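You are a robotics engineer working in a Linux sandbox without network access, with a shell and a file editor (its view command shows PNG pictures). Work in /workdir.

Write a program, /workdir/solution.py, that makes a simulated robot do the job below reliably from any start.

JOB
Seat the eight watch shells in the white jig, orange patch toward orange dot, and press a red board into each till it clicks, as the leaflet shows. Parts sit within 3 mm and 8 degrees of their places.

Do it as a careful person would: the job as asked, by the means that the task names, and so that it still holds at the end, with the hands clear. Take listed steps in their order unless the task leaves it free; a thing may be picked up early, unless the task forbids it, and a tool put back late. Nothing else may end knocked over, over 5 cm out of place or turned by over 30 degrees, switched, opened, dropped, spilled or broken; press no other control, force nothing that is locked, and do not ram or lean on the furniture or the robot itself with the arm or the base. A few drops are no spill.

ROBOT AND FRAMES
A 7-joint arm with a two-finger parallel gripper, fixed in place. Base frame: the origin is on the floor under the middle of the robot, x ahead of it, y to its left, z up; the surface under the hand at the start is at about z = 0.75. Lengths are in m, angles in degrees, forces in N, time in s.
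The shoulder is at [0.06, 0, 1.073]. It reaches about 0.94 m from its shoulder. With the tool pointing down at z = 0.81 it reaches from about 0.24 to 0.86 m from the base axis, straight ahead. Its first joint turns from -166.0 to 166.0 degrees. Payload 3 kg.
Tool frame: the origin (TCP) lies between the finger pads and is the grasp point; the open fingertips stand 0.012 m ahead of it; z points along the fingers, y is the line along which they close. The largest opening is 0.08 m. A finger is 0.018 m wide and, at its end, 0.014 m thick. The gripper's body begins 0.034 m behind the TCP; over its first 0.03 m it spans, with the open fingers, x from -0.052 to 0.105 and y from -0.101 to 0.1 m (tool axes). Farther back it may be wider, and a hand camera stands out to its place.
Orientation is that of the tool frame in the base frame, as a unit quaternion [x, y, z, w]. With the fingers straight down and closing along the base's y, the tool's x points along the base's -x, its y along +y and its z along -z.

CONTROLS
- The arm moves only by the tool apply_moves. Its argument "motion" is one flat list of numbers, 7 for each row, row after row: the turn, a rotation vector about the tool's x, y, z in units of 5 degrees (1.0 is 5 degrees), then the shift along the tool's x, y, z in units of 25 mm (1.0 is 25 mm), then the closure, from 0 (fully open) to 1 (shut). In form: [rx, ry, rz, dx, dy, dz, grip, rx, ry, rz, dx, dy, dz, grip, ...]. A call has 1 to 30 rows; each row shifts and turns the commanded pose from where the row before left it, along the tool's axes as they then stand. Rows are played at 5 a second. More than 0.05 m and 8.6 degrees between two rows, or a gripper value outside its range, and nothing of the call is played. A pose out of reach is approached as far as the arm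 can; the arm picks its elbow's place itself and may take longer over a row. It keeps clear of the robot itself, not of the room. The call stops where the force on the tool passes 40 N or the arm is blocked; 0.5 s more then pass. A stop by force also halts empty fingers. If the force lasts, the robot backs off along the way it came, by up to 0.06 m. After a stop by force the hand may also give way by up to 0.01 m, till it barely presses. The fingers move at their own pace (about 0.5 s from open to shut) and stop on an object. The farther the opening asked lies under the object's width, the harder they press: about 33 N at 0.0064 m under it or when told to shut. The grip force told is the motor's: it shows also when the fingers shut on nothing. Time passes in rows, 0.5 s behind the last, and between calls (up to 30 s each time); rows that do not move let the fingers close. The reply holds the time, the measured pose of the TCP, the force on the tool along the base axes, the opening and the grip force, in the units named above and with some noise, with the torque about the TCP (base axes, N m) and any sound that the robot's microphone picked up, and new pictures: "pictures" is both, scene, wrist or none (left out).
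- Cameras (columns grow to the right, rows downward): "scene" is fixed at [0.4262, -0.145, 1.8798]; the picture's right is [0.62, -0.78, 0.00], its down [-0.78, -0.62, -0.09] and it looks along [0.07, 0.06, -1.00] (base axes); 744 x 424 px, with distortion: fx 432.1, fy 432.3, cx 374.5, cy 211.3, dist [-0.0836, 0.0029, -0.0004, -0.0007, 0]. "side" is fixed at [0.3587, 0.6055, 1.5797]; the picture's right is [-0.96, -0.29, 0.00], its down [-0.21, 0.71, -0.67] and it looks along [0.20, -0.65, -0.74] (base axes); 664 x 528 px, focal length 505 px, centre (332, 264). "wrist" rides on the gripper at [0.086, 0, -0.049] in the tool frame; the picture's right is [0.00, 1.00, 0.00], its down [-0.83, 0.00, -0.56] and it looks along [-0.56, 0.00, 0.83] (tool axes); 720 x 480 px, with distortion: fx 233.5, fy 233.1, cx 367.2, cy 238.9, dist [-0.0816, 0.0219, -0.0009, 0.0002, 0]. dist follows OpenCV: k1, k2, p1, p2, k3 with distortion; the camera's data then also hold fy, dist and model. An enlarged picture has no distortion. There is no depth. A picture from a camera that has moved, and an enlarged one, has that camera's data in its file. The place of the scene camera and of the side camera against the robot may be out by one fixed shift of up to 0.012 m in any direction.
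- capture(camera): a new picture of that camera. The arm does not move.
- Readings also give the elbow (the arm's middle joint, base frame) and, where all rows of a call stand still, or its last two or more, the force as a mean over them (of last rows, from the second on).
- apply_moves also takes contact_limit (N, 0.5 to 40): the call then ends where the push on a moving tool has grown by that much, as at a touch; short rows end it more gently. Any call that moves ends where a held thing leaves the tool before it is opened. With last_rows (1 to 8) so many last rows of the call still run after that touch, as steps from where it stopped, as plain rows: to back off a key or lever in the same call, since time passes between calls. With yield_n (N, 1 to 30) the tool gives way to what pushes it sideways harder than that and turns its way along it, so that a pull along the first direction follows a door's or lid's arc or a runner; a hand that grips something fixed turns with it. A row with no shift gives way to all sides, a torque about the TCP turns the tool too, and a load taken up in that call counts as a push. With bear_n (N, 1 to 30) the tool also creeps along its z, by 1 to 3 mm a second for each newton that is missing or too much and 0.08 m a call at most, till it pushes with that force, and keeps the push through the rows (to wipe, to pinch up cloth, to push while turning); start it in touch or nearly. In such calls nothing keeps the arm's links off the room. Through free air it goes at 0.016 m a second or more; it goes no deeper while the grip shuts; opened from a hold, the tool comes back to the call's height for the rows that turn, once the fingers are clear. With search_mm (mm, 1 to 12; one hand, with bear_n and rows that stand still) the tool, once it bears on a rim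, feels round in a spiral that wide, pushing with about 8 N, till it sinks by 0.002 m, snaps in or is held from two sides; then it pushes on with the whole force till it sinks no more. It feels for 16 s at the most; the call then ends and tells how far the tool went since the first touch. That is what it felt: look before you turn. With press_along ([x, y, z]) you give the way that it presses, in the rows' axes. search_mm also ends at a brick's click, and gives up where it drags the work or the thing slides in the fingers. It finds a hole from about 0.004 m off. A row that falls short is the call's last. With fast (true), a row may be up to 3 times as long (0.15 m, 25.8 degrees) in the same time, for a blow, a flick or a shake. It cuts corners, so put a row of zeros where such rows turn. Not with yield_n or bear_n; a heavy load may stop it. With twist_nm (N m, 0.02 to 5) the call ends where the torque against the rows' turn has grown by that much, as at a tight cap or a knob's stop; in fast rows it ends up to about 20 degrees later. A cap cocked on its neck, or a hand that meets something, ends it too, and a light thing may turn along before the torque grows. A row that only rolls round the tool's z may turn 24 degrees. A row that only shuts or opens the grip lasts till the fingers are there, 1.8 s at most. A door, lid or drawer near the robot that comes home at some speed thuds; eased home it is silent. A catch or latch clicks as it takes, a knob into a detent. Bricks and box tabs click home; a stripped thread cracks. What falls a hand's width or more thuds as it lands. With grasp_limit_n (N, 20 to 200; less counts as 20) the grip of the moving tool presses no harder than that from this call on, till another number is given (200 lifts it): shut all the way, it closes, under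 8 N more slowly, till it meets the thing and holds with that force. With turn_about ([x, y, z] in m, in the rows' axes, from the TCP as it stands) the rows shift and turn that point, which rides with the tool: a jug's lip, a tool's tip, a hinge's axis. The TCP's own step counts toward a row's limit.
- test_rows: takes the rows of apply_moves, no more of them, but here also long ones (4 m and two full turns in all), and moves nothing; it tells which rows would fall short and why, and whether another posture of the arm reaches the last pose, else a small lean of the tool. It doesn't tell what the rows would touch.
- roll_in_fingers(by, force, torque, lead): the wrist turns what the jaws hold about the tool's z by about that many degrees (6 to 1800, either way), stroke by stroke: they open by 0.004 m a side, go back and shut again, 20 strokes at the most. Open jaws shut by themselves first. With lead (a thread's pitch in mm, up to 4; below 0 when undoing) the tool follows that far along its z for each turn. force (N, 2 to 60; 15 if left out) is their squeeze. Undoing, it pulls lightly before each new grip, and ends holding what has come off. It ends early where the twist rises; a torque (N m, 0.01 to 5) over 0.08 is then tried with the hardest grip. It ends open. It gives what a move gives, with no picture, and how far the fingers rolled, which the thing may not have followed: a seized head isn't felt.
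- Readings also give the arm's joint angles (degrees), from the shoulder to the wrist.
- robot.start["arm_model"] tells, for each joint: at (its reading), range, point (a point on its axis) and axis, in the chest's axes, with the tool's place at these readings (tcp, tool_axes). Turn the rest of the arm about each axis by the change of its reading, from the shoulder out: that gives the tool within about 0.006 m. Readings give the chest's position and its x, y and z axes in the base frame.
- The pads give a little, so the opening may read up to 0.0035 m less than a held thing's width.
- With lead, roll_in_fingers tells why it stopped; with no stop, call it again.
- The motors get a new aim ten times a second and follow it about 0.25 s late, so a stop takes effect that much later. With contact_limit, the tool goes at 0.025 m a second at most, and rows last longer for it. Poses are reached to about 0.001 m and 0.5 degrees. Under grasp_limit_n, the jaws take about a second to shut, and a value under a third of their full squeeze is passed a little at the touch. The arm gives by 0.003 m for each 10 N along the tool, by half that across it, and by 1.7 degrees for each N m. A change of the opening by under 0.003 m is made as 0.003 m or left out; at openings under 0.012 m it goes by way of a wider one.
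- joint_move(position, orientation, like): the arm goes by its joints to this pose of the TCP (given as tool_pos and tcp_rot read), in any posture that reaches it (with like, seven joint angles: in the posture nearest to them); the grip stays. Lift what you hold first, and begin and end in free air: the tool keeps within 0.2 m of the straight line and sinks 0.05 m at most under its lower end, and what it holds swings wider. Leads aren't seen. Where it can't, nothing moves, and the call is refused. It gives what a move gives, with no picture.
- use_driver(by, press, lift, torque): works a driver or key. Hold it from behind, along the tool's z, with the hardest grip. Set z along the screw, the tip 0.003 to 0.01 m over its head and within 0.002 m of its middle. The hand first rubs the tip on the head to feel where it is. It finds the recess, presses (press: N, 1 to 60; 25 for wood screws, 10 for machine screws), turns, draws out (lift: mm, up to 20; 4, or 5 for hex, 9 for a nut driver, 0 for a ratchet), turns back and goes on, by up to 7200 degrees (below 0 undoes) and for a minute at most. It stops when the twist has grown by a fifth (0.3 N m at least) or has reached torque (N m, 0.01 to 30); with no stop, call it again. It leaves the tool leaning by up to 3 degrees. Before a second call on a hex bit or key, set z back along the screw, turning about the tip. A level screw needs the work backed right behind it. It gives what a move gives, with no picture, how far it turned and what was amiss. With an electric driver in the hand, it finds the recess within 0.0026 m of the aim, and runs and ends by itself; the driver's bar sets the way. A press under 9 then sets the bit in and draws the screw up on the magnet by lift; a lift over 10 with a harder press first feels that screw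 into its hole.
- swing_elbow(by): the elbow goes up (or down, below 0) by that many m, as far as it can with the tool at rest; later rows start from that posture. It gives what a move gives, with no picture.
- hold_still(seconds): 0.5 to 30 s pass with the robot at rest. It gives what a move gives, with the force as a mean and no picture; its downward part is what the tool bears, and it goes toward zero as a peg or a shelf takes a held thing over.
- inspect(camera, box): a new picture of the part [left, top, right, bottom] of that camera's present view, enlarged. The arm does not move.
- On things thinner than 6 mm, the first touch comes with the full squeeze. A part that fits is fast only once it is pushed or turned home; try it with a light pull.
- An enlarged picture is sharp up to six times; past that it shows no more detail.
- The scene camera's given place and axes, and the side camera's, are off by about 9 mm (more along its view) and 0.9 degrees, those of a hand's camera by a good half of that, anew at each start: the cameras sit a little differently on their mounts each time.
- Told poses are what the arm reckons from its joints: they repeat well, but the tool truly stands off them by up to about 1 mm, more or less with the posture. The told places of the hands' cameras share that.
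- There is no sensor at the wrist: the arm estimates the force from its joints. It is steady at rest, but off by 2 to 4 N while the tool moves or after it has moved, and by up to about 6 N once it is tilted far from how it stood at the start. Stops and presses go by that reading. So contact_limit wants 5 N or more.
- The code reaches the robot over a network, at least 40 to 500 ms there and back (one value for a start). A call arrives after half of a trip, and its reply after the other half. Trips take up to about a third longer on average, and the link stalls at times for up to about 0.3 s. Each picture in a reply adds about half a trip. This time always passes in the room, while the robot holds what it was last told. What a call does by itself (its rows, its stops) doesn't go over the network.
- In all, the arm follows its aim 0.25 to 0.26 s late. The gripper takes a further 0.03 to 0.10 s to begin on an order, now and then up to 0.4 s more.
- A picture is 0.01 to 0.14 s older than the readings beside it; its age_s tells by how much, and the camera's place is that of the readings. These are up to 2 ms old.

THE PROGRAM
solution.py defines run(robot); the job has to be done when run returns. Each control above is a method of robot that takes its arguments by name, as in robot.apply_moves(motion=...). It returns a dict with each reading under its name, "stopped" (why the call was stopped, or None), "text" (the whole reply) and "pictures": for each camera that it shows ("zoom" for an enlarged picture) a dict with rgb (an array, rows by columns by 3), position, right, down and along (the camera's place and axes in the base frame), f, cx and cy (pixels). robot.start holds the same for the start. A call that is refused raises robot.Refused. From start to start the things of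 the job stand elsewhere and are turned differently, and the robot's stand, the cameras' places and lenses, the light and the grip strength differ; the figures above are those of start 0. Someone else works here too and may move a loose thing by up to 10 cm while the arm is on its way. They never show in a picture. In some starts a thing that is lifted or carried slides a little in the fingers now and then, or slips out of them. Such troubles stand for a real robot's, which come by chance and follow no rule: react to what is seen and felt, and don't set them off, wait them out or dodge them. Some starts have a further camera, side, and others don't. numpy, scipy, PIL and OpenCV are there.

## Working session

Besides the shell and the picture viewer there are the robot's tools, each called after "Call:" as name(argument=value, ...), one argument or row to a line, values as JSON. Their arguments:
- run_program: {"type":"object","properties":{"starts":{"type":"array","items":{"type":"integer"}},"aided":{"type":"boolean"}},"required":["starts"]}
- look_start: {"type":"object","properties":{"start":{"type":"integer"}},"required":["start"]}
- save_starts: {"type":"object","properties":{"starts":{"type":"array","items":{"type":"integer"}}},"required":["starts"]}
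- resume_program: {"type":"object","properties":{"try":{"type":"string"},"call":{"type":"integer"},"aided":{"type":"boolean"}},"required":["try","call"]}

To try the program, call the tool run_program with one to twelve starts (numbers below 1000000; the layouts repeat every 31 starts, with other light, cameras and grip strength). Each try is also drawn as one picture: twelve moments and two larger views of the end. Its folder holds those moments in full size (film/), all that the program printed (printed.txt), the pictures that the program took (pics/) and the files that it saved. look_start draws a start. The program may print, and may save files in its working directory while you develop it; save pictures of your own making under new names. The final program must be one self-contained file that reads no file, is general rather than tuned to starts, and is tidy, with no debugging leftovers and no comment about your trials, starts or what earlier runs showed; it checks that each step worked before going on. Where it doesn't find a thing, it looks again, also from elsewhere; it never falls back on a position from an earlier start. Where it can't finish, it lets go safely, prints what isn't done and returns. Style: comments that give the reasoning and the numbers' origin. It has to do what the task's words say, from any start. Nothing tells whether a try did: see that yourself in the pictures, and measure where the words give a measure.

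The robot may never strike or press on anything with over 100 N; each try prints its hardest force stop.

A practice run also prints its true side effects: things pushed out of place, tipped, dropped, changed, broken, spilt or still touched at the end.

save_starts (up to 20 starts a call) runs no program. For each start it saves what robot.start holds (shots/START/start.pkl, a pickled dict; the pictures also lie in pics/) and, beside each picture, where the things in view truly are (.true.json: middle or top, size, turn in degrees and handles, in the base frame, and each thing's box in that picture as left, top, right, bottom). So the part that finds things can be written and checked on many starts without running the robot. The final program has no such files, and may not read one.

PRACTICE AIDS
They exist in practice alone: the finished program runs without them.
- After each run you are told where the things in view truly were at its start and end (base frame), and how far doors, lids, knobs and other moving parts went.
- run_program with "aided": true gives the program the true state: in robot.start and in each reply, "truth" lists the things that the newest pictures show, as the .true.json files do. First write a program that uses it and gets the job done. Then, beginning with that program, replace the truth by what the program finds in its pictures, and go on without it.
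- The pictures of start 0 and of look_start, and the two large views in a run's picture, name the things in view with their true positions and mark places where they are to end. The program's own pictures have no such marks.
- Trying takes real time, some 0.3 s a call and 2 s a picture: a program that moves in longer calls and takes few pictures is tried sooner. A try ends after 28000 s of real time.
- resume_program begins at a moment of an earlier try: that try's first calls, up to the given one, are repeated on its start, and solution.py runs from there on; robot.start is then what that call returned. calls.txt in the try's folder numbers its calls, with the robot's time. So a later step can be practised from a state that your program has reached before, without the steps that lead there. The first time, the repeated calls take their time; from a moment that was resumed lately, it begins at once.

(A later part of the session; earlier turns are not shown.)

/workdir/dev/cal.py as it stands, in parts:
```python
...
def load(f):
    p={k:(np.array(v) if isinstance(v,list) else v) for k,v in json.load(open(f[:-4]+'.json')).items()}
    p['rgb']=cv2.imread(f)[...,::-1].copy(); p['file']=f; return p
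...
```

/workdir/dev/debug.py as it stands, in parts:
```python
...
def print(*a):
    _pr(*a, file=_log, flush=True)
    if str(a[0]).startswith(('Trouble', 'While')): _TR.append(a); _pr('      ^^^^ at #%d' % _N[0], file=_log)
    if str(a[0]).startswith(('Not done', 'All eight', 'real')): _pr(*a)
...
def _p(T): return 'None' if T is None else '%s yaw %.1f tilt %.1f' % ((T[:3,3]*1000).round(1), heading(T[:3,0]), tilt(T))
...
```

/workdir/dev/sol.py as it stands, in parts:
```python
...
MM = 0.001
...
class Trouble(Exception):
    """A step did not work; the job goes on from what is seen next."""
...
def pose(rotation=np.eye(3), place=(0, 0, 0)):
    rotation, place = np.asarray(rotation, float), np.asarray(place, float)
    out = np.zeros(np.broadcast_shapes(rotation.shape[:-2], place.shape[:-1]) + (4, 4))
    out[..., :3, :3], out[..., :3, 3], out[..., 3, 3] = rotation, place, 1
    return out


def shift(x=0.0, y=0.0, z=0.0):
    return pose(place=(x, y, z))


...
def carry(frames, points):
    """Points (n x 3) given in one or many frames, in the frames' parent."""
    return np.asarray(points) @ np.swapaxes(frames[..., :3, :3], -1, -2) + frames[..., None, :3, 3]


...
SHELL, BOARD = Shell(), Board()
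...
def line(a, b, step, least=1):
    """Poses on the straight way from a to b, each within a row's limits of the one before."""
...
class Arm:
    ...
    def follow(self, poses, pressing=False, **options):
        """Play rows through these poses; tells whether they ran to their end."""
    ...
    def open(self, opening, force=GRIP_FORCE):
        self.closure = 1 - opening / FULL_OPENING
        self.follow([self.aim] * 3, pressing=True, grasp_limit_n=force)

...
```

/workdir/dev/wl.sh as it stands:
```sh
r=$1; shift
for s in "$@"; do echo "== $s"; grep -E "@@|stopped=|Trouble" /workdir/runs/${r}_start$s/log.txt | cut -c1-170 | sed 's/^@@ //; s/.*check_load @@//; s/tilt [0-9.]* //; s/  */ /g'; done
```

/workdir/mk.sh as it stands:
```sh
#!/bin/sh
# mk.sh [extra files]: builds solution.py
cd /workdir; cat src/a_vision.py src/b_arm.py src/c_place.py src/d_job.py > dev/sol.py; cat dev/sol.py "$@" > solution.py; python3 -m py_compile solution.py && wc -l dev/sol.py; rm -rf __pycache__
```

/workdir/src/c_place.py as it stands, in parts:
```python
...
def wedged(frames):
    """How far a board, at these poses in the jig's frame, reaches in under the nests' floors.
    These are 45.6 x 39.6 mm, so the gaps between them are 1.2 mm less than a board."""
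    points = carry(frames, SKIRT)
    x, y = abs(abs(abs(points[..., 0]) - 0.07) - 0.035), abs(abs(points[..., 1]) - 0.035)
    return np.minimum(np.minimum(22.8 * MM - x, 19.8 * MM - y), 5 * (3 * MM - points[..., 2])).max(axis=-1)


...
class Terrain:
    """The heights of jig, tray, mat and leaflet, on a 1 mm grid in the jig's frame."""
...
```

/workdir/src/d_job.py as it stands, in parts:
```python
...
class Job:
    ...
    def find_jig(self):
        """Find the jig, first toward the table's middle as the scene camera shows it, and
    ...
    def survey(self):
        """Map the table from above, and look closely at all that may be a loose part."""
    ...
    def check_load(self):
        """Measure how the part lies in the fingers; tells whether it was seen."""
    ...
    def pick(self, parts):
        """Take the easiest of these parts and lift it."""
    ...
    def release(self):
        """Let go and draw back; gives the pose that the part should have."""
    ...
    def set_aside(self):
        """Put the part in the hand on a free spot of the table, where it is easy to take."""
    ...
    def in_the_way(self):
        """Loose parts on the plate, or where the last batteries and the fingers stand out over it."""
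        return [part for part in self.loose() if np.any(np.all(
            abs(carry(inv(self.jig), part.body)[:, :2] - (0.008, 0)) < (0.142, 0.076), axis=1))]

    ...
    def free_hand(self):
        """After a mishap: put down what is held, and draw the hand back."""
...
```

```bash
cd /workdir && sh dev/wl.sh 018 2 3 8 12
```

```text
== 2
77 [70.5 20.5 0. ] yaw -113.3 n [ 3.2 -2. ] deep 4.2 F [ 3. -0. -1.] w 3.1 h [-0.5 7. ] -> [1. 0.] 23 0
83 [69. 21.7 0.3] yaw -110.4 n [ 3. -1.3] deep 3.5 F [16. -1. -1.] w 3.1 h [0.3 6.9] -> [1. 0.] 20 0
88 [69.4 22.7 -0.5] yaw -106.0 n [ 3.2 -1.1] deep 2.8 F [18. -1. 1.] w 3.1 h [-1. 7.7] -> [1. 0.] 16 0
94 [69.4 23.3 -0.4] yaw -101.6 n [ 3.2 -0.6] deep 2.5 F [19. -1. 0.] w 3.1 h [-0.4 7.4] -> [1. 0.] 12 0
99 [69.6 24.5 -1. ] yaw -97.5 n [2.3 0.7] deep 1.9 F [20. -1. -0.] w 2.8 h [-0.9 8.6] -> [1. 0.] 8 0
105 [69.3 24.5 -1. ] yaw -94.2 n [2.2 1. ] deep 1.8 F [22. 1. -1.] w 2.8 h [-0.6 8.5] -> [1. 0.] 4 0
110 [69.4 24.3 -1.1] yaw -91.9 n [1.9 1. ] deep 1.4 F [21. 2. -1.] w 3.1 h [-0.8 8.6] -> [1. 0.] 2 0
115 [69. 23.7 -0.8] yaw -91.9 n [2. 1.4] deep 1.8 F [16. -2. 9.] w 2.8 h [0.1 8.6] -> [1. 0.] 2 0
121 [69. 22.5 -0.5] yaw -91.6 n [2.4 1.7] deep 1.8 F [15. 1. 10.] w 2.8 h [-0.1 8.8] -> [1. 0.] 2 0
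126 [68.9 22.1 -0.6] yaw -92.2 n [2.3 2.3] deep 1.9 F [13. -0. 12.] w 2.8 h [0.1 9.8] -> [1. 0.] 2 0
132 [69. 21.3 -1.2] yaw -91.9 n [2. 2.] deep 1.8 F [15. 1. 10.] w 2.8 h [-0.1 10.9] -> [1. 0.] 2 0
137 [68.9 20.4 -0.6] yaw -91.7 n [2. 2.7] deep 1.8 F [14. 1. 11.] w 2.5 h [ 0.1 11.1] -> [1. 0.] 2 0
Trouble the board is stuck between the nests
204 [68.8 18.6 -0.6] yaw -91.4 n [2. 1.9] deep 1.8 F [ 0. 6. -0.] w 2.5 h [-1.7 9.1] -> [1. 0.] 1 0
209 [68.6 17.2 0.2] yaw -91.2 n [2. 2.9] deep 2.0 F [9. 1. 5.] w 2.5 h [-1.4 8.5] -> [1. 0.] 1 0
215 [69.7 16.2 -0.8] yaw -89.2 n [-0.5 0.2] deep 1.1 F [12. 2. 9.] w 2.8 h [-2. 9.9] -> [-1. -0.] -1 0
 UNSEEN
 224.8 #128 follow stopped=stopped in row 4: the force on the tool passed its limit at 45 N (the readings are from after the stop); the commanded pose is now the measu
Trouble stopped in row 4: the force on the tool passed its limit at 45 N (the readings are from after the stop); the commanded pose is now the measured one
 225.9 #129 follow stopped=stopped in row 3: the force on the tool passed its limit at 53 N (the readings are from after the stop); the commanded pose is now the measu
 227.2 #130 follow stopped=stopped in row 3: the force on the tool changed by as much as was asked; the commanded pose now lies on the row's line, as far along as the 
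282 [70.3 15.6 0.6] yaw -89.7 n [-9. -0.2] deep 0.4 F [-0. 3. 0.] w 2.5 h [-2.8 9.5] -> [-1. -0.] 0 0
 UNSEEN
288 [70.9 15.4 1.6] yaw -90.3 n [-12.8 -0. ] deep -0.4 F [-9. -1. 8.] w 2.5 h [-2.8 9.5] -> [1. 0.] 0 1
293 [71. 15.7 0.9] yaw -89.2 n [-11.3 -0.4] deep -0.2 F [2. 2. 4.] w 2.5 h [-3.4 9.8] -> [1. 0.] 0 1
 UNSEEN
298 [71. 16.2 0.3] yaw -87.8 n [-9.3 -0.8] deep 0.2 F [11. 2. 0.] w 2.5 h [-3.4 9.8] -> [-1. -0.] -2 0
304 [70.5 15.4 0.8] yaw -88.6 n [-9.6 -0.1] deep 0.5 F [ 3. -0. 7.] w 2.5 h [-2.8 9.2] -> [1. 0.] 18 1
 UNSEEN
309 [70.4 16. -0.2] yaw -83.1 n [-6.1 -0.3] deep 2.0 F [7. 1. 4.] w 2.5 h [-2.8 9.2] -> [-1. -0.] -7 0
 UNSEEN
314 [70.2 15.4 -1.1] yaw -86.0 n [-3.5 0.4] deep 1.5 F [-5. 3. 2.] w 2.5 h [-2.8 9.2] -> [-1. -0.] -4 0
320 [69.9 15.1 -1.5] yaw -90.4 n [-1.5 -0.7] deep 0.8 F [-13. 3. 1.] w 2.5 h [-3.1 10. ] -> [-1. -0.] 0 0
325 [70. 14.8 -0.7] yaw -90.9 n [-4.4 -0.2] deep 0.7 F [-14. -1. 8.] w 2.5 h [-3. 9.6] -> [-1. -0.] 1 0
331 [70.1 14. 1.8] yaw -91.3 n [-11.1 0.9] deep 0.5 F [-14. -1. 11.] w 2.5 h [-2.4 8.9] -> [ 0.9 -0.4] -2 1
336 [69.9 13.5 1.1] yaw -92.5 n [-9.8 0.6] deep 0.6 F [-3. -2. 7.] w 2.5 h [-2.7 9.3] -> [ 0.7 -0.7] -2 1
341 [69.7 12.8 0.9] yaw -92.0 n [-8. 0.3] deep 0.9 F [ 8. -9. 5.] w 2.5 h [-2.6 9.1] -> [-1. -0.] 2 0
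347 [70.2 12.3 1.3] yaw -89.8 n [-10.3 0.5] deep 0.4 F [-5. -2. 6.] w 2.5 h [-2.6 9.3] -> [1. 0.] 0 1
352 [70.3 12.1 1.2] yaw -88.9 n [-8.7 0.3] deep 0.6 F [5. 0. 3.] w 2.5 h [-2.5 9.1] -> [1. 0.] -2 1
358 [70.5 12.3 0.1] yaw -87.6 n [-5.9 -0. ] deep 0.8 F [16. 1. 1.] w 2.5 h [-3. 9.5] -> [-1. -0.] -2 0
363 [71.2 12.6 -0.1] yaw -88.1 n [-7.7 -0.2] deep 1.4 F [ 6. -1. 5.] w 2.5 h [-3.5 9.9] -> [-1. -0.] -2 0
368 [70.7 11.2 2.1] yaw -89.3 n [-13.4 1.3] deep -0.0 F [-3. 1. 7.] w 2.5 h [-2.5 9.3] -> [1. 0.] 0 1
374 [70.9 11.4 1.3] yaw -87.8 n [-11.1 0.4] deep 0.2 F [6. 1. 5.] w 2.5 h [-2.7 9.8] -> [1. 0.] 0 1
379 [70.9 11.2 0.4] yaw -85.0 n [-7.7 -0.3] deep 1.0 F [16. 0. 1.] w 2.5 h [-2.8 9.5] -> [-1. -0.] -5 0
384 [70.6 10.7 -0.4] yaw -87.2 n [-5.4 -0.1] deep 0.8 F [ 4. -0. 2.] w 2.5 h [-2.8 9.9] -> [-1. -0.] -3 0
Trouble the board is stuck between the nests
452 [69.6 9.8 0.7] yaw -89.4 n [-4.9 0.2] deep 1.2 F [-0. 4. -1.] w 2.5 h [-2.3 8.3] -> [-1. -0.] -1 0
 UNSEEN
457 [69.3 9.4 1.8] yaw -90.6 n [-8.9 0.5] deep 1.2 F [-7. -2. 8.] w 2.5 h [-2.3 8.3] -> [1. 0.] 0 1
463 [70.3 9.7 0.8] yaw -90.2 n [-9. 0.2] deep 0.3 F [4. 1. 4.] w 2.5 h [-3.1 9.2] -> [1. 0.] 18 1
468 [70.7 10.2 0.6] yaw -84.6 n [-7.9 -0.8] deep 1.3 F [12. 1. 1.] w 2.5 h [-2.8 9.2] -> [ 0.2 -1. ] 18 1
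473 [70.6 8.7 1. ] yaw -81.1 n [-7. -0.6] deep 2.2 F [ 6. -16. 0.] w 2.5 h [-2.2 8.5] -> [ 0.4 -0.9] 8 1
479 [70.7 6.1 0.7] yaw -79.9 n [-6.1 -0.3] deep 2.5 F [ 8. -16. 1.] w 2.8 h [-2.6 8.4] -> [ 0. -1.] 4 1
484 [70.1 3.4 0.7] yaw -79.5 n [-5.2 -0. ] deep 1.6 F [ 0. -17. 1.] w 2.8 h [-2.5 8.1] -> [ 0. -1.] 6 1
done
== 3
84 [70.4 61.8 -0.4] yaw -171.5 n [ 2.4 -4.3] deep 2.2 F [ 3. -1. -0.] w 2.9 h [-0.2 6.7] -> [0.4 0.9] 4 1
89 [70.3 62.7 -0.4] yaw -174.8 n [ 2.5 -4.1] deep 2.3 F [ 2. 11. -0.] w 5.1 h [1.6 5.9] -> [0.4 0.9] 4 1
Trouble the board is stuck between the nests
154 [71.2 65.5 -1.1] yaw -177.6 n [-0.1 -1.3] deep 1.9 F [-1. 1. -1.] w 2.6 h [-0.4 6.6] -> [0. 1.] -2 1
159 [71.6 66.1 -0.9] yaw 179.4 n [-0.1 -1.1] deep 1.4 F [ 1. 14. -2.] w 2.6 h [-0.4 6.7] -> [-0.6 0.8] 0 1
done
done
== 8
85 [140.1 23.8 -0.5] yaw 96.6 n [-1. 0.3] deep 2.2 F [-1. 0. -0.] w 2.7 h [0.2 7. ] -> [1. 0.] -4 1
90 [140.7 23.1 -0.9] yaw 92.3 n [-0.9 0.2] deep 0.6 F [ 8. -0. 0.] w 2.7 h [0.2 7.4] -> [1. 0.] -2 1
done
 UNSEEN
126 [ 67.3 -30.5 1.2] yaw 86.0 n [-5.6 0.1] deep 4.1 F [-2. 1. 1.] w 2.7 h [0.4 7.1] -> [0.8 0.6] -18 1
 UNSEEN
132 [ 67.5 -30.7 1.5] yaw 82.5 n [-5.1 1. ] deep 4.4 F [ 6. 8. -2.] w 2.7 h [0.4 7.1] -> [0.9 0.4] 6 1
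 UNSEEN
137 [ 69. -30.1 1.5] yaw 86.3 n [-4.9 1. ] deep 2.3 F [14. 4. 1.] w 2.7 h [0.4 7.1] -> [1. 0.2] 2 1
 UNSEEN
142 [ 69.6 -29.5 1.4] yaw 88.5 n [-4.7 0.8] deep 1.3 F [15. 4. 1.] w 2.7 h [0.4 7.1] -> [0.4 0.9] 0 1
 UNSEEN
147 [ 69.5 -28.1 1.7] yaw 88.6 n [-4.8 1.2] deep 1.4 F [ 8. 13. -2.] w 2.7 h [0.4 7.1] -> [1. 0.] 0 1
 UNSEEN
152 [ 69.5 -27.5 2. ] yaw 88.7 n [-4.6 1.2] deep 1.4 F [13. 1. 1.] w 2.7 h [0.4 7.1] -> [1. 0.] 0 1
 UNSEEN
158 [ 69.5 -27.4 2. ] yaw 88.6 n [-4.5 1.2] deep 1.4 F [15. -0. 1.] w 2.7 h [0.4 7.1] -> [1. 0.] 0 1
 UNSEEN
163 [ 69.5 -27.5 2. ] yaw 88.6 n [-4.4 1.2] deep 1.4 F [15. -0. 1.] w 2.7 h [0.4 7.1] -> [1. 0.] 0 1
 UNSEEN
168 [ 69.5 -27.5 2. ] yaw 88.5 n [-4.2 1.2] deep 1.5 F [15. -0. 1.] w 2.7 h [0.4 7.1] -> [1. 0.] 0 1
 UNSEEN
173 [ 69.4 -27.5 1.9] yaw 88.5 n [-4.1 1.1] deep 1.5 F [15. -0. 1.] w 2.7 h [0.4 7.1] -> [1. 0.] 2 1
 UNSEEN
179 [ 70. -27.5 1.7] yaw 90.5 n [-3.9 0.8] deep 0.8 F [16. 0. 1.] w 2.9 h [0.4 7.1] -> [1. 0.] 0 1
 UNSEEN
184 [ 69.9 -27.5 1.8] yaw 90.3 n [-3.8 0.9] deep 0.8 F [16. 1. 0.] w 2.9 h [0.4 7.1] -> [1. 0.] 0 1
 UNSEEN
189 [ 69.9 -27.6 1.8] yaw 90.3 n [-3.7 0.9] deep 0.8 F [15. 1. 1.] w 2.7 h [0.4 7.1] -> [1. 0.] 0 1
 UNSEEN
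194 [ 69.9 -27.6 1.8] yaw 90.3 n [-3.7 0.9] deep 0.8 F [15. 1. 1.] w 2.7 h [0.4 7.1] -> [1. 0.] 0 1
 UNSEEN
200 [ 69.9 -27.6 1.7] yaw 90.3 n [-3.6 0.8] deep 0.9 F [15. 1. 1.] w 2.7 h [0.4 7.1] -> [0.9 0.3] 2 1
 UNSEEN
205 [ 70.5 -27.4 1.9] yaw 91.7 n [-3.4 1.1] deep 0.5 F [16. 5. -2.] w 3.2 h [0.4 7.1] -> [1. 0.] -2 1
 UNSEEN
210 [ 69.9 -27.6 2. ] yaw 89.8 n [-3.2 1.4] deep 0.8 F [17. -1. 0.] w 2.7 h [0.4 7.1] -> [1. 0.] 0 1
 UNSEEN
215 [ 69.8 -27.7 2.1] yaw 89.8 n [-3. 1.5] deep 0.9 F [15. 1. 0.] w 2.7 h [0.4 7.1] -> [1. 0.] 0 1
 UNSEEN
220 [ 69.8 -27.6 2.1] yaw 89.8 n [-3. 1.5] deep 0.9 F [15. 1. 0.] w 2.7 h [0.4 7.1] -> [1. 0.] 0 1
 UNSEEN
226 [ 69.8 -27.7 2.1] yaw 89.8 n [-3. 1.5] deep 0.9 F [15. 1. 0.] w 2.7 h [0.4 7.1] -> [1. 0.] 0 1
 UNSEEN
Trouble the board is stuck between the nests
 UNSEEN
284 [ 69.1 -27.6 0.8] yaw 90.0 n [-5.8 -0.6] deep 1.6 F [-1. -1. -0.] w 2.7 h [0.4 7.1] -> [-1. -0.] 0 0
289 [ 69.7 -29.6 1.4] yaw 90.5 n [-9.6 -0.2] deep 1.0 F [-8. -4. 6.] w 2.7 h [0.7 8.1] -> [1. 0.] 0 1
 UNSEEN
294 [ 69.9 -29.6 1.7] yaw 91.2 n [-9.1 0.2] deep 1.0 F [4. 2. 6.] w 2.7 h [0.7 8.1] -> [1. 0.] 0 1
 304.5 #192 follow stopped=stopped in row 4: the held thing left the tool; the commanded pose is now the measured one heard=None F [-0.4, -0.6, -1.6] at [0.6617, -0.01
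Trouble stopped in row 4: the held thing left the tool; the commanded pose is now the measured one
 UNSEEN
346 [ 69.2 -28.8 3.6] yaw 91.3 n [-16. -0.8] deep 1.4 F [ 0. -2. -0.] w 2.7 h [0.4 7.1] -> [0.9 0.3] 0 1
 UNSEEN
352 [ 69.3 -28.7 3.7] yaw 91.2 n [-15.4 -0.4] deep 1.3 F [11. 3. -0.] w 2.7 h [0.4 7.1] -> [1. 0.] 0 1
 UNSEEN
357 [ 69.4 -29. 3.6] yaw 91.0 n [-14.8 -0.4] deep 1.3 F [15. 1. -0.] w 2.7 h [0.4 7.1] -> [1. 0.] 0 1
 UNSEEN
362 [ 69.3 -29.1 3.3] yaw 90.9 n [-14.1 -0.4] deep 1.3 F [17. -1. 0.] w 2.7 h [0.4 7.1] -> [1. 0.] 0 1
 UNSEEN
367 [ 69.2 -29. 3.1] yaw 90.7 n [-13.4 -0.4] deep 1.4 F [15. 1. -0.] w 2.7 h [0.4 7.1] -> [1. 0.] 0 1
 UNSEEN
373 [ 69.2 -28.8 3. ] yaw 90.7 n [-12.5 -0.6] deep 1.5 F [16. -2. -1.] w 2.7 h [0.4 7.1] -> [1. 0.] 0 1
 UNSEEN
378 [ 69.1 -28.8 2.9] yaw 90.4 n [-12. -0.4] deep 1.5 F [16. 0. 0.] w 2.7 h [0.4 7.1] -> [1. 0.] 0 1
 UNSEEN
383 [ 69.2 -29.1 2.6] yaw 90.3 n [-11.4 -0.3] deep 1.4 F [15. 0. 0.] w 2.7 h [0.4 7.1] -> [1. 0.] 0 1
 UNSEEN
388 [ 69.4 -29. 2.4] yaw 90.4 n [-10.7 -0.4] deep 1.3 F [16. 1. 0.] w 2.7 h [0.4 7.1] -> [1. 0.] 0 1
 UNSEEN
394 [ 69.3 -28.9 2.6] yaw 90.5 n [-10.1 -0.1] deep 1.4 F [15. 0. 0.] w 2.7 h [0.4 7.1] -> [1. 0.] 0 1
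 UNSEEN
399 [ 70.1 -29. 2.2] yaw 90.5 n [-9.3 -0.2] deep 0.6 F [16. 0. 0.] w 2.7 h [0.4 7.1] -> [1. 0.] 0 1
 UNSEEN
404 [ 70.5 -29.3 2.1] yaw 90.7 n [-8.7 0.1] deep 0.3 F [15. 0. -1.] w 2.7 h [0.4 7.1] -> [1. 0.] 0 1
 UNSEEN
409 [ 70.4 -29.1 1.8] yaw 90.8 n [-8.4 0.1] deep 0.4 F [15. -0. -0.] w 2.7 h [0.4 7.1] -> [1. 0.] 0 1
 UNSEEN
415 [ 70.4 -29.2 1.8] yaw 90.8 n [-8.3 0.2] deep 0.4 F [16. 0. -0.] w 2.7 h [0.4 7.1] -> [1. 0.] 0 1
 UNSEEN
420 [ 70.4 -29.3 1.9] yaw 90.8 n [-8.2 0.2] deep 0.4 F [15. -0. -0.] w 2.7 h [0.4 7.1] -> [1. 0.] 0 1
 UNSEEN
425 [ 70.4 -29.5 1.9] yaw 90.8 n [-8.1 0.3] deep 0.4 F [16. 0. -0.] w 2.7 h [0.4 7.1] -> [1. 0.] 0 1
431 [ 69.7 -31.3 0.4] yaw 90.2 n [-5.5 -0. ] deep 1.0 F [16. -0. -0.] w 2.7 h [0.4 8.7] -> [-1. -0.] 0 0
436 [ 69.6 -31. 0.8] yaw 90.0 n [-6.4 0. ] deep 1.1 F [ 3. -1. 3.] w 2.7 h [0.8 8.7] -> [-1. -0.] 0 0
441 [ 69.8 -31.2 1.9] yaw 90.0 n [-11.7 -0.2] deep 0.8 F [-6. 0. 8.] w 2.7 h [0.6 8.7] -> [1. 0.] 0 1
 UNSEEN
446 [ 69.2 -31.1 1.6] yaw 89.9 n [-8.8 -0.2] deep 1.4 F [2. 2. 3.] w 2.7 h [0.6 8.7] -> [1. 0.] 0 1
 UNSEEN
Trouble the board is stuck between the nests
== 12
77 [ 68.5 -15.1 -0. ] yaw -79.1 n [3.1 1. ] deep 1.8 F [1. 1. 2.] w 2.7 h [1.1 6.9] -> [1. 0.] -11 0
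83 [ 68.5 -15.5 0. ] yaw -80.8 n [3.2 0.8] deep 1.8 F [14. 1. 0.] w 2.7 h [1.2 6.9] -> [1. 0.] -9 0
88 [ 68.6 -15.2 -0.2] yaw -81.6 n [3.1 0.5] deep 1.8 F [18. 0. 1.] w 2.7 h [1.1 7.3] -> [1. 0.] -8 0
94 [ 69. -15.9 -0.3] yaw -81.9 n [3.2 0.5] deep 1.7 F [18. -0. 0.] w 2.7 h [0.5 7.1] -> [1. 0.] -8 0
99 [ 69. -16. -0.4] yaw -82.6 n [3.2 0.6] deep 1.6 F [18. 0. -0.] w 2.7 h [0.8 7.1] -> [1. 0.] -7 0
105 [ 68.6 -16.2 0. ] yaw -83.4 n [ 2.8 -0.3] deep 1.9 F [17. 0. 1.] w 3.0 h [1.3 6.7] -> [1. 0.] -7 0
110 [ 68.9 -15.8 -0.2] yaw -84.0 n [ 3. -0.6] deep 1.5 F [18. 0. -0.] w 2.7 h [1. 7.1] -> [1. 0.] -6 0
116 [ 69. -15.6 -0.4] yaw -84.6 n [ 2.8 -0.5] deep 1.4 F [19. 1. -1.] w 2.7 h [1.3 7.3] -> [1. 0.] -5 0
121 [ 68.7 -15.7 -0.3] yaw -85.3 n [ 2.7 -0.6] deep 1.8 F [17. 1. 0.] w 2.7 h [1.6 7.2] -> [1. 0.] -5 0
127 [ 68.7 -16. -0.3] yaw -85.7 n [ 2.9 -0.6] deep 1.7 F [18. 0. 0.] w 2.7 h [1.2 7.1] -> [1. 0.] -4 0
132 [ 68.7 -16.3 -0.3] yaw -86.3 n [ 2.9 -0.6] deep 1.8 F [17. 0. 0.] w 2.7 h [1.4 6.9] -> [1. 0.] -4 0
138 [ 68.8 -16.3 -0.3] yaw -87.6 n [ 2.8 -0.5] deep 1.7 F [12. -1. 8.] w 2.9 h [1.7 7.7] -> [1. 0.] -2 0
143 [ 68.6 -16.9 0. ] yaw -88.5 n [ 3.1 -0.4] deep 2.0 F [11. 0. 10.] w 2.9 h [2.2 7.6] -> [1. 0.] -1 0
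148 [ 68.7 -16.9 -0.5] yaw -89.7 n [ 2.8 -0.4] deep 1.8 F [12. 2. 7.] w 2.9 h [2.3 8.7] -> [1. 0.] 0 0
153 [ 69. -17.2 -0.5] yaw -90.6 n [ 3. -0.4] deep 1.7 F [13. 0. 8.] w 2.9 h [2.2 9.1] -> [1. 0.] 1 0
159 [ 68.6 -17.8 -0.5] yaw -91.6 n [ 2.9 -0.4] deep 2.3 F [10. -1. 8.] w 2.9 h [2.6 9.9] -> [1. 0.] 2 0
Trouble the board is stuck between the nests
218 [ 68.9 -18. -0.6] yaw -92.6 n [ 3. -0.2] deep 2.4 F [ 1. 3. -1.] w 2.6 h [-2.6 8.1] -> [1. 0.] 3 0
223 [ 68.5 -17.7 -0.5] yaw -91.9 n [ 3.1 -0.3] deep 2.5 F [ 8. -1. 5.] w 2.7 h [-2.4 8.5] -> [1. 0.] 2 0
228 [ 68.9 -17.7 -0.6] yaw -91.7 n [2.9 0.2] deep 2.1 F [9. 1. 7.] w 2.6 h [-3. 8.7] -> [1. 0.] 2 0
234 [ 68.8 -17.9 -0.3] yaw -91.4 n [3.2 0.2] deep 2.1 F [13. -0. 8.] w 2.7 h [-2.9 8.8] -> [1. 0.] 1 0
239 [ 68.8 -17.6 0. ] yaw -90.7 n [4.6 0.7] deep 1.9 F [11. -0. 8.] w 2.7 h [-3.4 8.4] -> [1. 0.] 1 0
244 [ 68.9 -17.8 -0.3] yaw -91.6 n [ 3.7 -0.2] deep 2.1 F [11. 1. 7.] w 2.7 h [-3.7 9.5] -> [1. 0.] 2 0
Trouble the board is stuck between the nests
311 [ 68.9 -17.9 -0.6] yaw -92.9 n [3. 0.1] deep 2.4 F [-1. 4. 0.] w 2.6 h [-1.5 8.4] -> [1. 0.] 3 0
316 [ 68.8 -18.1 -0.2] yaw -92.2 n [3.2 0.1] deep 2.4 F [ 7. -3. 9.] w 2.7 h [-1.4 8.5] -> [1. 0.] 2 0
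322 [ 68.6 -17.9 -0.6] yaw -91.7 n [2.9 0.3] deep 2.4 F [10. 1. 6.] w 2.6 h [-1.5 9.4] -> [1. 0.] 2 0
327 [ 68.7 -17.7 -0.4] yaw -91.7 n [2.9 0.3] deep 2.3 F [11. -0. 9.] w 2.7 h [-1.5 9.7] -> [1. 0.] 2 0
332 [ 68.7 -17.7 0.1] yaw -91.4 n [3.4 0.4] deep 2.2 F [11. -1. 9.] w 2.7 h [-1.8 9.5] -> [1. 0.] 1 0
337 [ 68.7 -18. 0.4] yaw -91.5 n [3.7 1. ] deep 2.3 F [11. -0. 8.] w 2.7 h [-1.5 9.4] -> [1. 0.] 2 0
Trouble the board is stuck between the nests
396 [ 68.6 -18.1 -0.5] yaw -93.1 n [ 2.8 -0.3] deep 2.7 F [-0. 4. -1.] w 2.6 h [-2.1 9.1] -> [1. 0.] 3 0
402 [ 68.6 -17.9 -0.3] yaw -92.4 n [3. 0.2] deep 2.6 F [ 5. -3. 8.] w 2.7 h [-2.3 9.2] -> [1. 0.] 2 0
407 [ 68.6 -18. -0.1] yaw -91.8 n [3.1 0.2] deep 2.4 F [11. -2. 8.] w 2.7 h [-2.4 9. ] -> [1. 0.] 2 0
412 [ 68.5 -17.9 -0.1] yaw -91.4 n [3.7 0.1] deep 2.4 F [11. 0. 10.] w 2.7 h [-2.7 9.8] -> [1. 0.] 1 0
417 [ 68.6 -17.8 -0.4] yaw -92.0 n [3.1 0.1] deep 2.5 F [11. -1. 10.] w 2.7 h [-3.1 10.6] -> [1. 0.] 2 0
422 [ 68.6 -17.7 -0.1] yaw -91.9 n [ 3. -0.] deep 2.4 F [11. 2. 10.] w 2.7 h [-3.2 10.9] -> [1. 0.] 2 0
Trouble the board is stuck between the nests
```

Call:
save_starts(
  starts=[43,74,105,136,33,39],
)

```text
shots/43: start.pkl, pics/000_scene.true.json, pics/000_wrist.true.json, pics/000_side.true.json
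shots/74: start.pkl, pics/000_scene.true.json, pics/000_wrist.true.json, pics/000_side.true.json
shots/105: start.pkl, pics/000_scene.true.json, pics/000_wrist.true.json, pics/000_side.true.json
shots/136: start.pkl, pics/000_scene.true.json, pics/000_wrist.true.json, pics/000_side.true.json
shots/33: start.pkl, pics/000_scene.true.json, pics/000_wrist.true.json, pics/000_side.true.json
shots/39: start.pkl, pics/000_scene.true.json, pics/000_wrist.true.json, pics/000_side.true.json
```

```bash
cd /workdir && python3 - <<'EOF'
import json,glob,pickle
for s in (12,43,74,105,136,2,33,8,39):
    f=[x for x in glob.glob(f'shots/{s}/**/*scene.true.json',recursive=True)]
    t=json.load(open(f[0])); t=t if isinstance(t,list) else t.get('things',t)
    st=pickle.load(open(f'shots/{s}/start.pkl','rb'))
    print(s, round(st['pictures']['wrist']['f'],1), st['tool_pos'], [(x['middle'],x.get('turn')) for x in t if 'board' in x['name']][:3])
EOF
```

```text
Traceback (most recent call last):
  File "<stdin>", line 6, in <module>
KeyError: 'middle'
```

```bash
cd /workdir && python3 - <<'EOF'
import json,glob,pickle
for s in (12,43,74,105,136,2,33,8,39):
    f=[x for x in glob.glob(f'shots/{s}/**/*side.true.json',recursive=True)] or [x for x in glob.glob(f'shots/{s}/**/*scene.true.json',recursive=True)]
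    t=json.load(open(f[0])); t=t if isinstance(t,list) else t.get('things',t)
    st=pickle.load(open(f'shots/{s}/start.pkl','rb'))
    b=[x for x in t if 'board' in x['name']]
    if s==12: print(b[0])
    print(s, round(st['pictures']['wrist']['f'],1), st['tool_pos'], [list(x.values())[1] for x in b][:3])
EOF
```

```text
{'name': 'red watch board', 'centre': [0.482, -0.362, 0.761], 'size': [0.047, 0.041, 0.021], 'yaw': -91.0, 'tilt': 0, 'foot_top_z': [0.75, 0.771], 'box': [342, 401, 377, 428]}
12 233.5 [0.3923, -0.1102, 1.0658] [[0.482, -0.362, 0.761], [0.586, -0.11, 0.773], [0.45, -0.058, 0.761]]
43 233.5 [0.3801, -0.0668, 1.0451] [[0.482, -0.362, 0.761], [0.586, -0.11, 0.773], [0.45, -0.058, 0.761]]
74 233.5 [0.4797, 0.2245, 1.0312] [[0.482, -0.362, 0.761], [0.586, -0.11, 0.773], [0.45, -0.058, 0.761]]
105 233.5 [0.486, -0.068, 1.0429] [[0.482, -0.362, 0.761], [0.586, -0.11, 0.773], [0.45, -0.058, 0.761]]
136 233.5 [0.4348, 0.2152, 1.088] [[0.482, -0.362, 0.761], [0.586, -0.11, 0.773], [0.45, -0.058, 0.761]]
2 233.5 [0.4846, -0.0264, 1.0223] [[0.807, -0.421, 0.761], [0.529, -0.073, 0.761], [0.643, -0.136, 0.762]]
33 233.5 [0.5566, 0.027, 1.0391] [[0.807, -0.421, 0.761], [0.529, -0.073, 0.761], [0.643, -0.136, 0.762]]
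8 233.5 [0.5184, -0.0077, 1.072] [[0.693, -0.094, 0.772], [0.727, -0.163, 0.761], [0.636, -0.02, 0.774]]
39 233.5 [0.397, -0.2793, 1.0349] [[0.693, -0.094, 0.772], [0.727, -0.163, 0.761], [0.636, -0.02, 0.774]]
```

```bash
cd /workdir && cat > dev/t7.py <<'EOF'
def work_loose(self):
    arm = self.arm; R = self.jig[:3, :3]
    def where(tag):
        ok = self.check_load(); L = inv(self.jig) @ arm.tool @ self.load.pose
        print('@@', '%.0f' % arm.reading['time_s'], tag, _p(L), 'n', (L[:2,2]*57).round(1), 'motor', (carry(L, [(0.005,-0.022,0.003)])[0]*1000).round(1), 'F', (-np.array(arm.reading['ft_force']) @ R).round(0), 'w %.1f' % (arm.opening*1000), 'h', ((self.load.pose @ shift(*BOARD.grip_at))[[0,2],3]*1000).round(0), '' if ok else 'UNSEEN')
        if wedged(L) < -MM: raise StopIteration
        return L
    arm.open(0, force=200); print('@@ grip', arm.reading['gripper_force'])
    S = [where('start')]; held = self.load.pose
    def go(f, lead=(0,0,0), n=1):
        for _ in range(n):
            turned = R @ Rotation.from_rotvec(lead, degrees=True).as_matrix() @ (S[0] @ inv(held))[:3,:3]
            for i in range(5):
                lack = (R @ np.array(f, float) + arm.reading['ft_force']) / 4 * MM
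                goal = pose(turned, arm.aim[:3, 3] + lack / max(1, norm(lack) / (2.5 * MM)))
                arm.follow(line(arm.aim, goal, MM, least=5), pressing=True)
            S[0] = where('%s%s' % (f, lead))
    k = int(np.argmin([norm(np.array(self.robot.start['tool_pos'][:2]) - p) for p in ((0.3923, -0.1102), (0.3801, -0.0668), (0.4797, 0.2245), (0.486, -0.068), (0.4348, 0.2152))]))
    try:
        for a in PLANS[k]: go(*a)
        go((0,0,0))
    except StopIteration:
        return
    self.release(); raise Trouble('stuck')
Job.work_loose = work_loose
_sg = Terrain.sightings
Terrain.sightings = lambda s, v: [(k, p) for k, p in _sg(s, v) if k is BOARD and norm(p - s.jig[:3, 3]) < 0.1]
def _run(robot):
    job = Job(robot); job.find_jig(); job.survey()
    try:
        job.pick(job.in_the_way()); job.check_load(); job.set_aside(); print('@@ done')
    except Trouble as t:
        print('Trouble', t); job.free_hand()
EOF
cat > dev/t7p.py <<'EOF'
PLANS = [
 [((0,12,12),(-4,0,0),2), ((0,18,18),(-8,0,0),2), ((12,18,18),(-10,0,0),2)],
 [((0,-30,0),(0,0,0),4), ((22,-10,0),(0,0,-4),3), ((18,0,10),(0,8,0),2)],
 [((15,0,0),(0,0,5),4), ((15,20,0),(0,0,3),3), ((18,0,10),(0,8,0),2)],
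 [((20,0,-22),(0,0,0),2), ((20,0,-22),(0,0,-4),3), ((18,0,10),(0,8,0),2)],
 [((0,32,0),(0,0,-5),5), ((-12,28,0),(0,0,-5),4)],
]
EOF
./mk.sh dev/debug.py dev/t7.py dev/t7p.py
```

```text
1413 dev/sol.py
```

Call:
run_program(
  starts=[12,43,74,105,136],
  aided=true,
)

```text
start 12: the program ran to its end; ended at 146 s after 83 calls; force stops 0; side effects: none; picture: runs/020_start12/film.png
truly, at the start (base frame, m): bare watch shell middle [0.454, 0.31, 0.759], turned -86.0 degrees; bare watch shell middle [0.449, 0.236, 0.759], turned -93.0 degrees; bare watch shell middle [0.51, 0.306, 0.759], turned 76.0 degrees; bare watch shell middle [0.505, 0.232, 0.759], turned -96.0 degrees; bare watch shell middle [0.566, 0.303, 0.759], turned -104.0 degrees; bare watch shell middle [0.561, 0.229, 0.759], turned 90.0 degrees; bare watch shell middle [0.622, 0.299, 0.759], turned -95.0 degrees; bare watch shell middle [0.617, 0.226, 0.759], turned -84.0 degrees; red watch board middle [0.482, -0.362, 0.761], turned -91.0 degrees; red watch board middle [0.586, -0.11, 0.773], turned -169.0 degrees; red watch board middle [0.45, -0.058, 0.761], turned -41.0 degrees; red watch board middle [0.739, -0.496, 0.761], turned 3.0 degrees; red watch board middle [0.639, -0.499, 0.762], turned -23.0 degrees; red watch board middle [0.854, -0.324, 0.761], turned -171.0 degrees; red watch board middle [0.828, -0.389, 0.761], turned 75.0 degrees; red watch board middle [0.696, -0.337, 0.773], turned 123.0 degrees
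truly, at the end (base frame, m): bare watch shell middle [0.454, 0.31, 0.759], turned -86.0 degrees; bare watch shell middle [0.449, 0.236, 0.759], turned -93.0 degrees; bare watch shell middle [0.51, 0.306, 0.759], turned 76.0 degrees; bare watch shell middle [0.505, 0.232, 0.759], turned -96.0 degrees; bare watch shell middle [0.566, 0.303, 0.759], turned -104.0 degrees; bare watch shell middle [0.561, 0.229, 0.759], turned 90.0 degrees; bare watch shell middle [0.622, 0.299, 0.759], turned -95.0 degrees; bare watch shell middle [0.617, 0.226, 0.759], turned -84.0 degrees; red watch board middle [0.482, -0.362, 0.761], turned -91.0 degrees; red watch board middle [0.587, -0.11, 0.773], turned -168.0 degrees; red watch board middle [0.45, -0.058, 0.761], turned -41.0 degrees; red watch board middle [0.739, -0.496, 0.761], turned 3.0 degrees; red watch board middle [0.639, -0.499, 0.762], turned -23.0 degrees; red watch board middle [0.854, -0.324, 0.761], turned -171.0 degrees; red watch board middle [0.828, -0.389, 0.761], turned 75.0 degrees; red watch board middle [0.696, -0.337, 0.773], turned 123.0 degrees
real 104 cpu 5 troubles 1

start 43: the program ran to its end; ended at 176 s after 100 calls; force stops 0; side effects: none; picture: runs/020_start43/film.png
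truly, at the start (base frame, m): bare watch shell middle [0.454, 0.31, 0.759], turned -86.0 degrees; bare watch shell middle [0.449, 0.236, 0.759], turned -93.0 degrees; bare watch shell middle [0.51, 0.306, 0.759], turned 76.0 degrees; bare watch shell middle [0.505, 0.232, 0.759], turned -96.0 degrees; bare watch shell middle [0.566, 0.303, 0.759], turned -104.0 degrees; bare watch shell middle [0.561, 0.229, 0.759], turned 90.0 degrees; bare watch shell middle [0.622, 0.299, 0.759], turned -95.0 degrees; bare watch shell middle [0.617, 0.226, 0.759], turned -84.0 degrees; red watch board middle [0.482, -0.362, 0.761], turned -91.0 degrees; red watch board middle [0.586, -0.11, 0.773], turned -169.0 degrees; red watch board middle [0.45, -0.058, 0.761], turned -41.0 degrees; red watch board middle [0.739, -0.496, 0.761], turned 3.0 degrees; red watch board middle [0.639, -0.499, 0.762], turned -23.0 degrees; red watch board middle [0.854, -0.324, 0.761], turned -171.0 degrees; red watch board middle [0.828, -0.389, 0.761], turned 75.0 degrees; red watch board middle [0.696, -0.337, 0.773], turned 123.0 degrees
truly, at the end (base frame, m): bare watch shell middle [0.454, 0.31, 0.759], turned -86.0 degrees; bare watch shell middle [0.449, 0.236, 0.759], turned -93.0 degrees; bare watch shell middle [0.51, 0.306, 0.759], turned 76.0 degrees; bare watch shell middle [0.505, 0.232, 0.759], turned -96.0 degrees; bare watch shell middle [0.566, 0.303, 0.759], turned -104.0 degrees; bare watch shell middle [0.561, 0.229, 0.759], turned 90.0 degrees; bare watch shell middle [0.622, 0.299, 0.759], turned -95.0 degrees; bare watch shell middle [0.617, 0.226, 0.759], turned -84.0 degrees; red watch board middle [0.482, -0.362, 0.761], turned -91.0 degrees; red watch board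 middle [0.575, -0.109, 0.773], turned -179.0 degrees; red watch board middle [0.45, -0.058, 0.761], turned -41.0 degrees; red watch board middle [0.739, -0.496, 0.761], turned 3.0 degrees; red watch board middle [0.639, -0.499, 0.762], turned -23.0 degrees; red watch board middle [0.854, -0.324, 0.761], turned -171.0 degrees; red watch board middle [0.828, -0.389, 0.761], turned 75.0 degrees; red watch board middle [0.696, -0.337, 0.773], turned 123.0 degrees
real 136 cpu 6 troubles 1

start 74: the program ran to its end; ended at 184 s after 109 calls; force stops 0; side effects: none; picture: runs/020_start74/film.png
truly, at the start (base frame, m): bare watch shell middle [0.454, 0.31, 0.759], turned -86.0 degrees; bare watch shell middle [0.449, 0.236, 0.759], turned -93.0 degrees; bare watch shell middle [0.51, 0.306, 0.759], turned 76.0 degrees; bare watch shell middle [0.505, 0.232, 0.759], turned -96.0 degrees; bare watch shell middle [0.566, 0.303, 0.759], turned -104.0 degrees; bare watch shell middle [0.561, 0.229, 0.759], turned 90.0 degrees; bare watch shell middle [0.622, 0.299, 0.759], turned -95.0 degrees; bare watch shell middle [0.617, 0.226, 0.759], turned -84.0 degrees; red watch board middle [0.482, -0.362, 0.761], turned -91.0 degrees; red watch board middle [0.586, -0.11, 0.773], turned -169.0 degrees; red watch board middle [0.45, -0.058, 0.761], turned -41.0 degrees; red watch board middle [0.739, -0.496, 0.761], turned 3.0 degrees; red watch board middle [0.639, -0.499, 0.762], turned -23.0 degrees; red watch board middle [0.854, -0.324, 0.761], turned -171.0 degrees; red watch board middle [0.828, -0.389, 0.761], turned 75.0 degrees; red watch board middle [0.696, -0.337, 0.773], turned 123.0 degrees
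truly, at the end (base frame, m): bare watch shell middle [0.454, 0.31, 0.759], turned -86.0 degrees; bare watch shell middle [0.449, 0.236, 0.759], turned -93.0 degrees; bare watch shell middle [0.51, 0.306, 0.759], turned 76.0 degrees; bare watch shell middle [0.505, 0.232, 0.759], turned -96.0 degrees; bare watch shell middle [0.566, 0.303, 0.759], turned -104.0 degrees; bare watch shell middle [0.561, 0.229, 0.759], turned 90.0 degrees; bare watch shell middle [0.622, 0.299, 0.759], turned -95.0 degrees; bare watch shell middle [0.617, 0.226, 0.759], turned -84.0 degrees; red watch board middle [0.482, -0.362, 0.761], turned -91.0 degrees; red watch board middle [0.587, -0.11, 0.773], turned -169.0 degrees; red watch board middle [0.45, -0.058, 0.761], turned -41.0 degrees; red watch board middle [0.739, -0.496, 0.761], turned 3.0 degrees; red watch board middle [0.639, -0.499, 0.762], turned -23.0 degrees; red watch board middle [0.854, -0.324, 0.761], turned -171.0 degrees; red watch board middle [0.828, -0.389, 0.761], turned 75.0 degrees; red watch board middle [0.696, -0.337, 0.773], turned 123.0 degrees
real 133 cpu 4 troubles 1

start 105: the program ran to its end; ended at 156 s after 95 calls; force stops 0; side effects: none; picture: runs/020_start105/film.png
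truly, at the start (base frame, m): bare watch shell middle [0.454, 0.31, 0.759], turned -86.0 degrees; bare watch shell middle [0.449, 0.236, 0.759], turned -93.0 degrees; bare watch shell middle [0.51, 0.306, 0.759], turned 76.0 degrees; bare watch shell middle [0.505, 0.232, 0.759], turned -96.0 degrees; bare watch shell middle [0.566, 0.303, 0.759], turned -104.0 degrees; bare watch shell middle [0.561, 0.229, 0.759], turned 90.0 degrees; bare watch shell middle [0.622, 0.299, 0.759], turned -95.0 degrees; bare watch shell middle [0.617, 0.226, 0.759], turned -84.0 degrees; red watch board middle [0.482, -0.362, 0.761], turned -91.0 degrees; red watch board middle [0.586, -0.11, 0.773], turned -169.0 degrees; red watch board middle [0.45, -0.058, 0.761], turned -41.0 degrees; red watch board middle [0.739, -0.496, 0.761], turned 3.0 degrees; red watch board middle [0.639, -0.499, 0.762], turned -23.0 degrees; red watch board middle [0.854, -0.324, 0.761], turned -171.0 degrees; red watch board middle [0.828, -0.389, 0.761], turned 75.0 degrees; red watch board middle [0.696, -0.337, 0.773], turned 123.0 degrees
truly, at the end (base frame, m): bare watch shell middle [0.454, 0.31, 0.759], turned -86.0 degrees; bare watch shell middle [0.449, 0.236, 0.759], turned -93.0 degrees; bare watch shell middle [0.51, 0.306, 0.759], turned 76.0 degrees; bare watch shell middle [0.505, 0.232, 0.759], turned -96.0 degrees; bare watch shell middle [0.566, 0.303, 0.759], turned -104.0 degrees; bare watch shell middle [0.561, 0.229, 0.759], turned 90.0 degrees; bare watch shell middle [0.622, 0.299, 0.759], turned -95.0 degrees; bare watch shell middle [0.617, 0.226, 0.759], turned -84.0 degrees; red watch board middle [0.482, -0.362, 0.761], turned -91.0 degrees; red watch board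 middle [0.586, -0.11, 0.773], turned -169.0 degrees; red watch board middle [0.45, -0.058, 0.761], turned -41.0 degrees; red watch board middle [0.739, -0.496, 0.761], turned 3.0 degrees; red watch board middle [0.639, -0.499, 0.762], turned -23.0 degrees; red watch board middle [0.854, -0.324, 0.761], turned -171.0 degrees; red watch board middle [0.828, -0.389, 0.761], turned 75.0 degrees; red watch board middle [0.696, -0.337, 0.773], turned 123.0 degrees
real 120 cpu 4 troubles 1

start 136: the program ran to its end; ended at 185 s after 110 calls; force stops 0; side effects: none; picture: runs/020_start136/film.png
truly, at the start (base frame, m): bare watch shell middle [0.454, 0.31, 0.759], turned -86.0 degrees; bare watch shell middle [0.449, 0.236, 0.759], turned -93.0 degrees; bare watch shell middle [0.51, 0.306, 0.759], turned 76.0 degrees; bare watch shell middle [0.505, 0.232, 0.759], turned -96.0 degrees; bare watch shell middle [0.566, 0.303, 0.759], turned -104.0 degrees; bare watch shell middle [0.561, 0.229, 0.759], turned 90.0 degrees; bare watch shell middle [0.622, 0.299, 0.759], turned -95.0 degrees; bare watch shell middle [0.617, 0.226, 0.759], turned -84.0 degrees; red watch board middle [0.482, -0.362, 0.761], turned -91.0 degrees; red watch board middle [0.586, -0.11, 0.773], turned -169.0 degrees; red watch board middle [0.45, -0.058, 0.761], turned -41.0 degrees; red watch board middle [0.739, -0.496, 0.761], turned 3.0 degrees; red watch board middle [0.639, -0.499, 0.762], turned -23.0 degrees; red watch board middle [0.854, -0.324, 0.761], turned -171.0 degrees; red watch board middle [0.828, -0.389, 0.761], turned 75.0 degrees; red watch board middle [0.696, -0.337, 0.773], turned 123.0 degrees
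truly, at the end (base frame, m): bare watch shell middle [0.454, 0.31, 0.759], turned -86.0 degrees; bare watch shell middle [0.449, 0.236, 0.759], turned -93.0 degrees; bare watch shell middle [0.51, 0.306, 0.759], turned 76.0 degrees; bare watch shell middle [0.505, 0.232, 0.759], turned -96.0 degrees; bare watch shell middle [0.566, 0.303, 0.759], turned -104.0 degrees; bare watch shell middle [0.561, 0.229, 0.759], turned 90.0 degrees; bare watch shell middle [0.622, 0.299, 0.759], turned -95.0 degrees; bare watch shell middle [0.617, 0.226, 0.759], turned -84.0 degrees; red watch board middle [0.482, -0.362, 0.761], turned -91.0 degrees; red watch board middle [0.586, -0.109, 0.773], turned -175.0 degrees; red watch board middle [0.45, -0.058, 0.761], turned -41.0 degrees; red watch board middle [0.739, -0.496, 0.761], turned 3.0 degrees; red watch board middle [0.639, -0.499, 0.762], turned -23.0 degrees; red watch board middle [0.854, -0.324, 0.761], turned -171.0 degrees; red watch board middle [0.828, -0.389, 0.761], turned 75.0 degrees; red watch board middle [0.696, -0.337, 0.773], turned 123.0 degrees
real 136 cpu 4 troubles 1
```

```bash
cd /workdir && sh dev/wl.sh 019 12 43 74 105 136
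```

```text
== 12
== 43
== 74
== 105
== 136grep: /workdir/runs/019_start12/log.txt: No such file or directory
grep: /workdir/runs/019_start43/log.txt: No such file or directory
grep: /workdir/runs/019_start74/log.txt: No such file or directory
grep: /workdir/runs/019_start105/log.txt: No such file or directory
grep: /workdir/runs/019_start136/log.txt: No such file or directory
```

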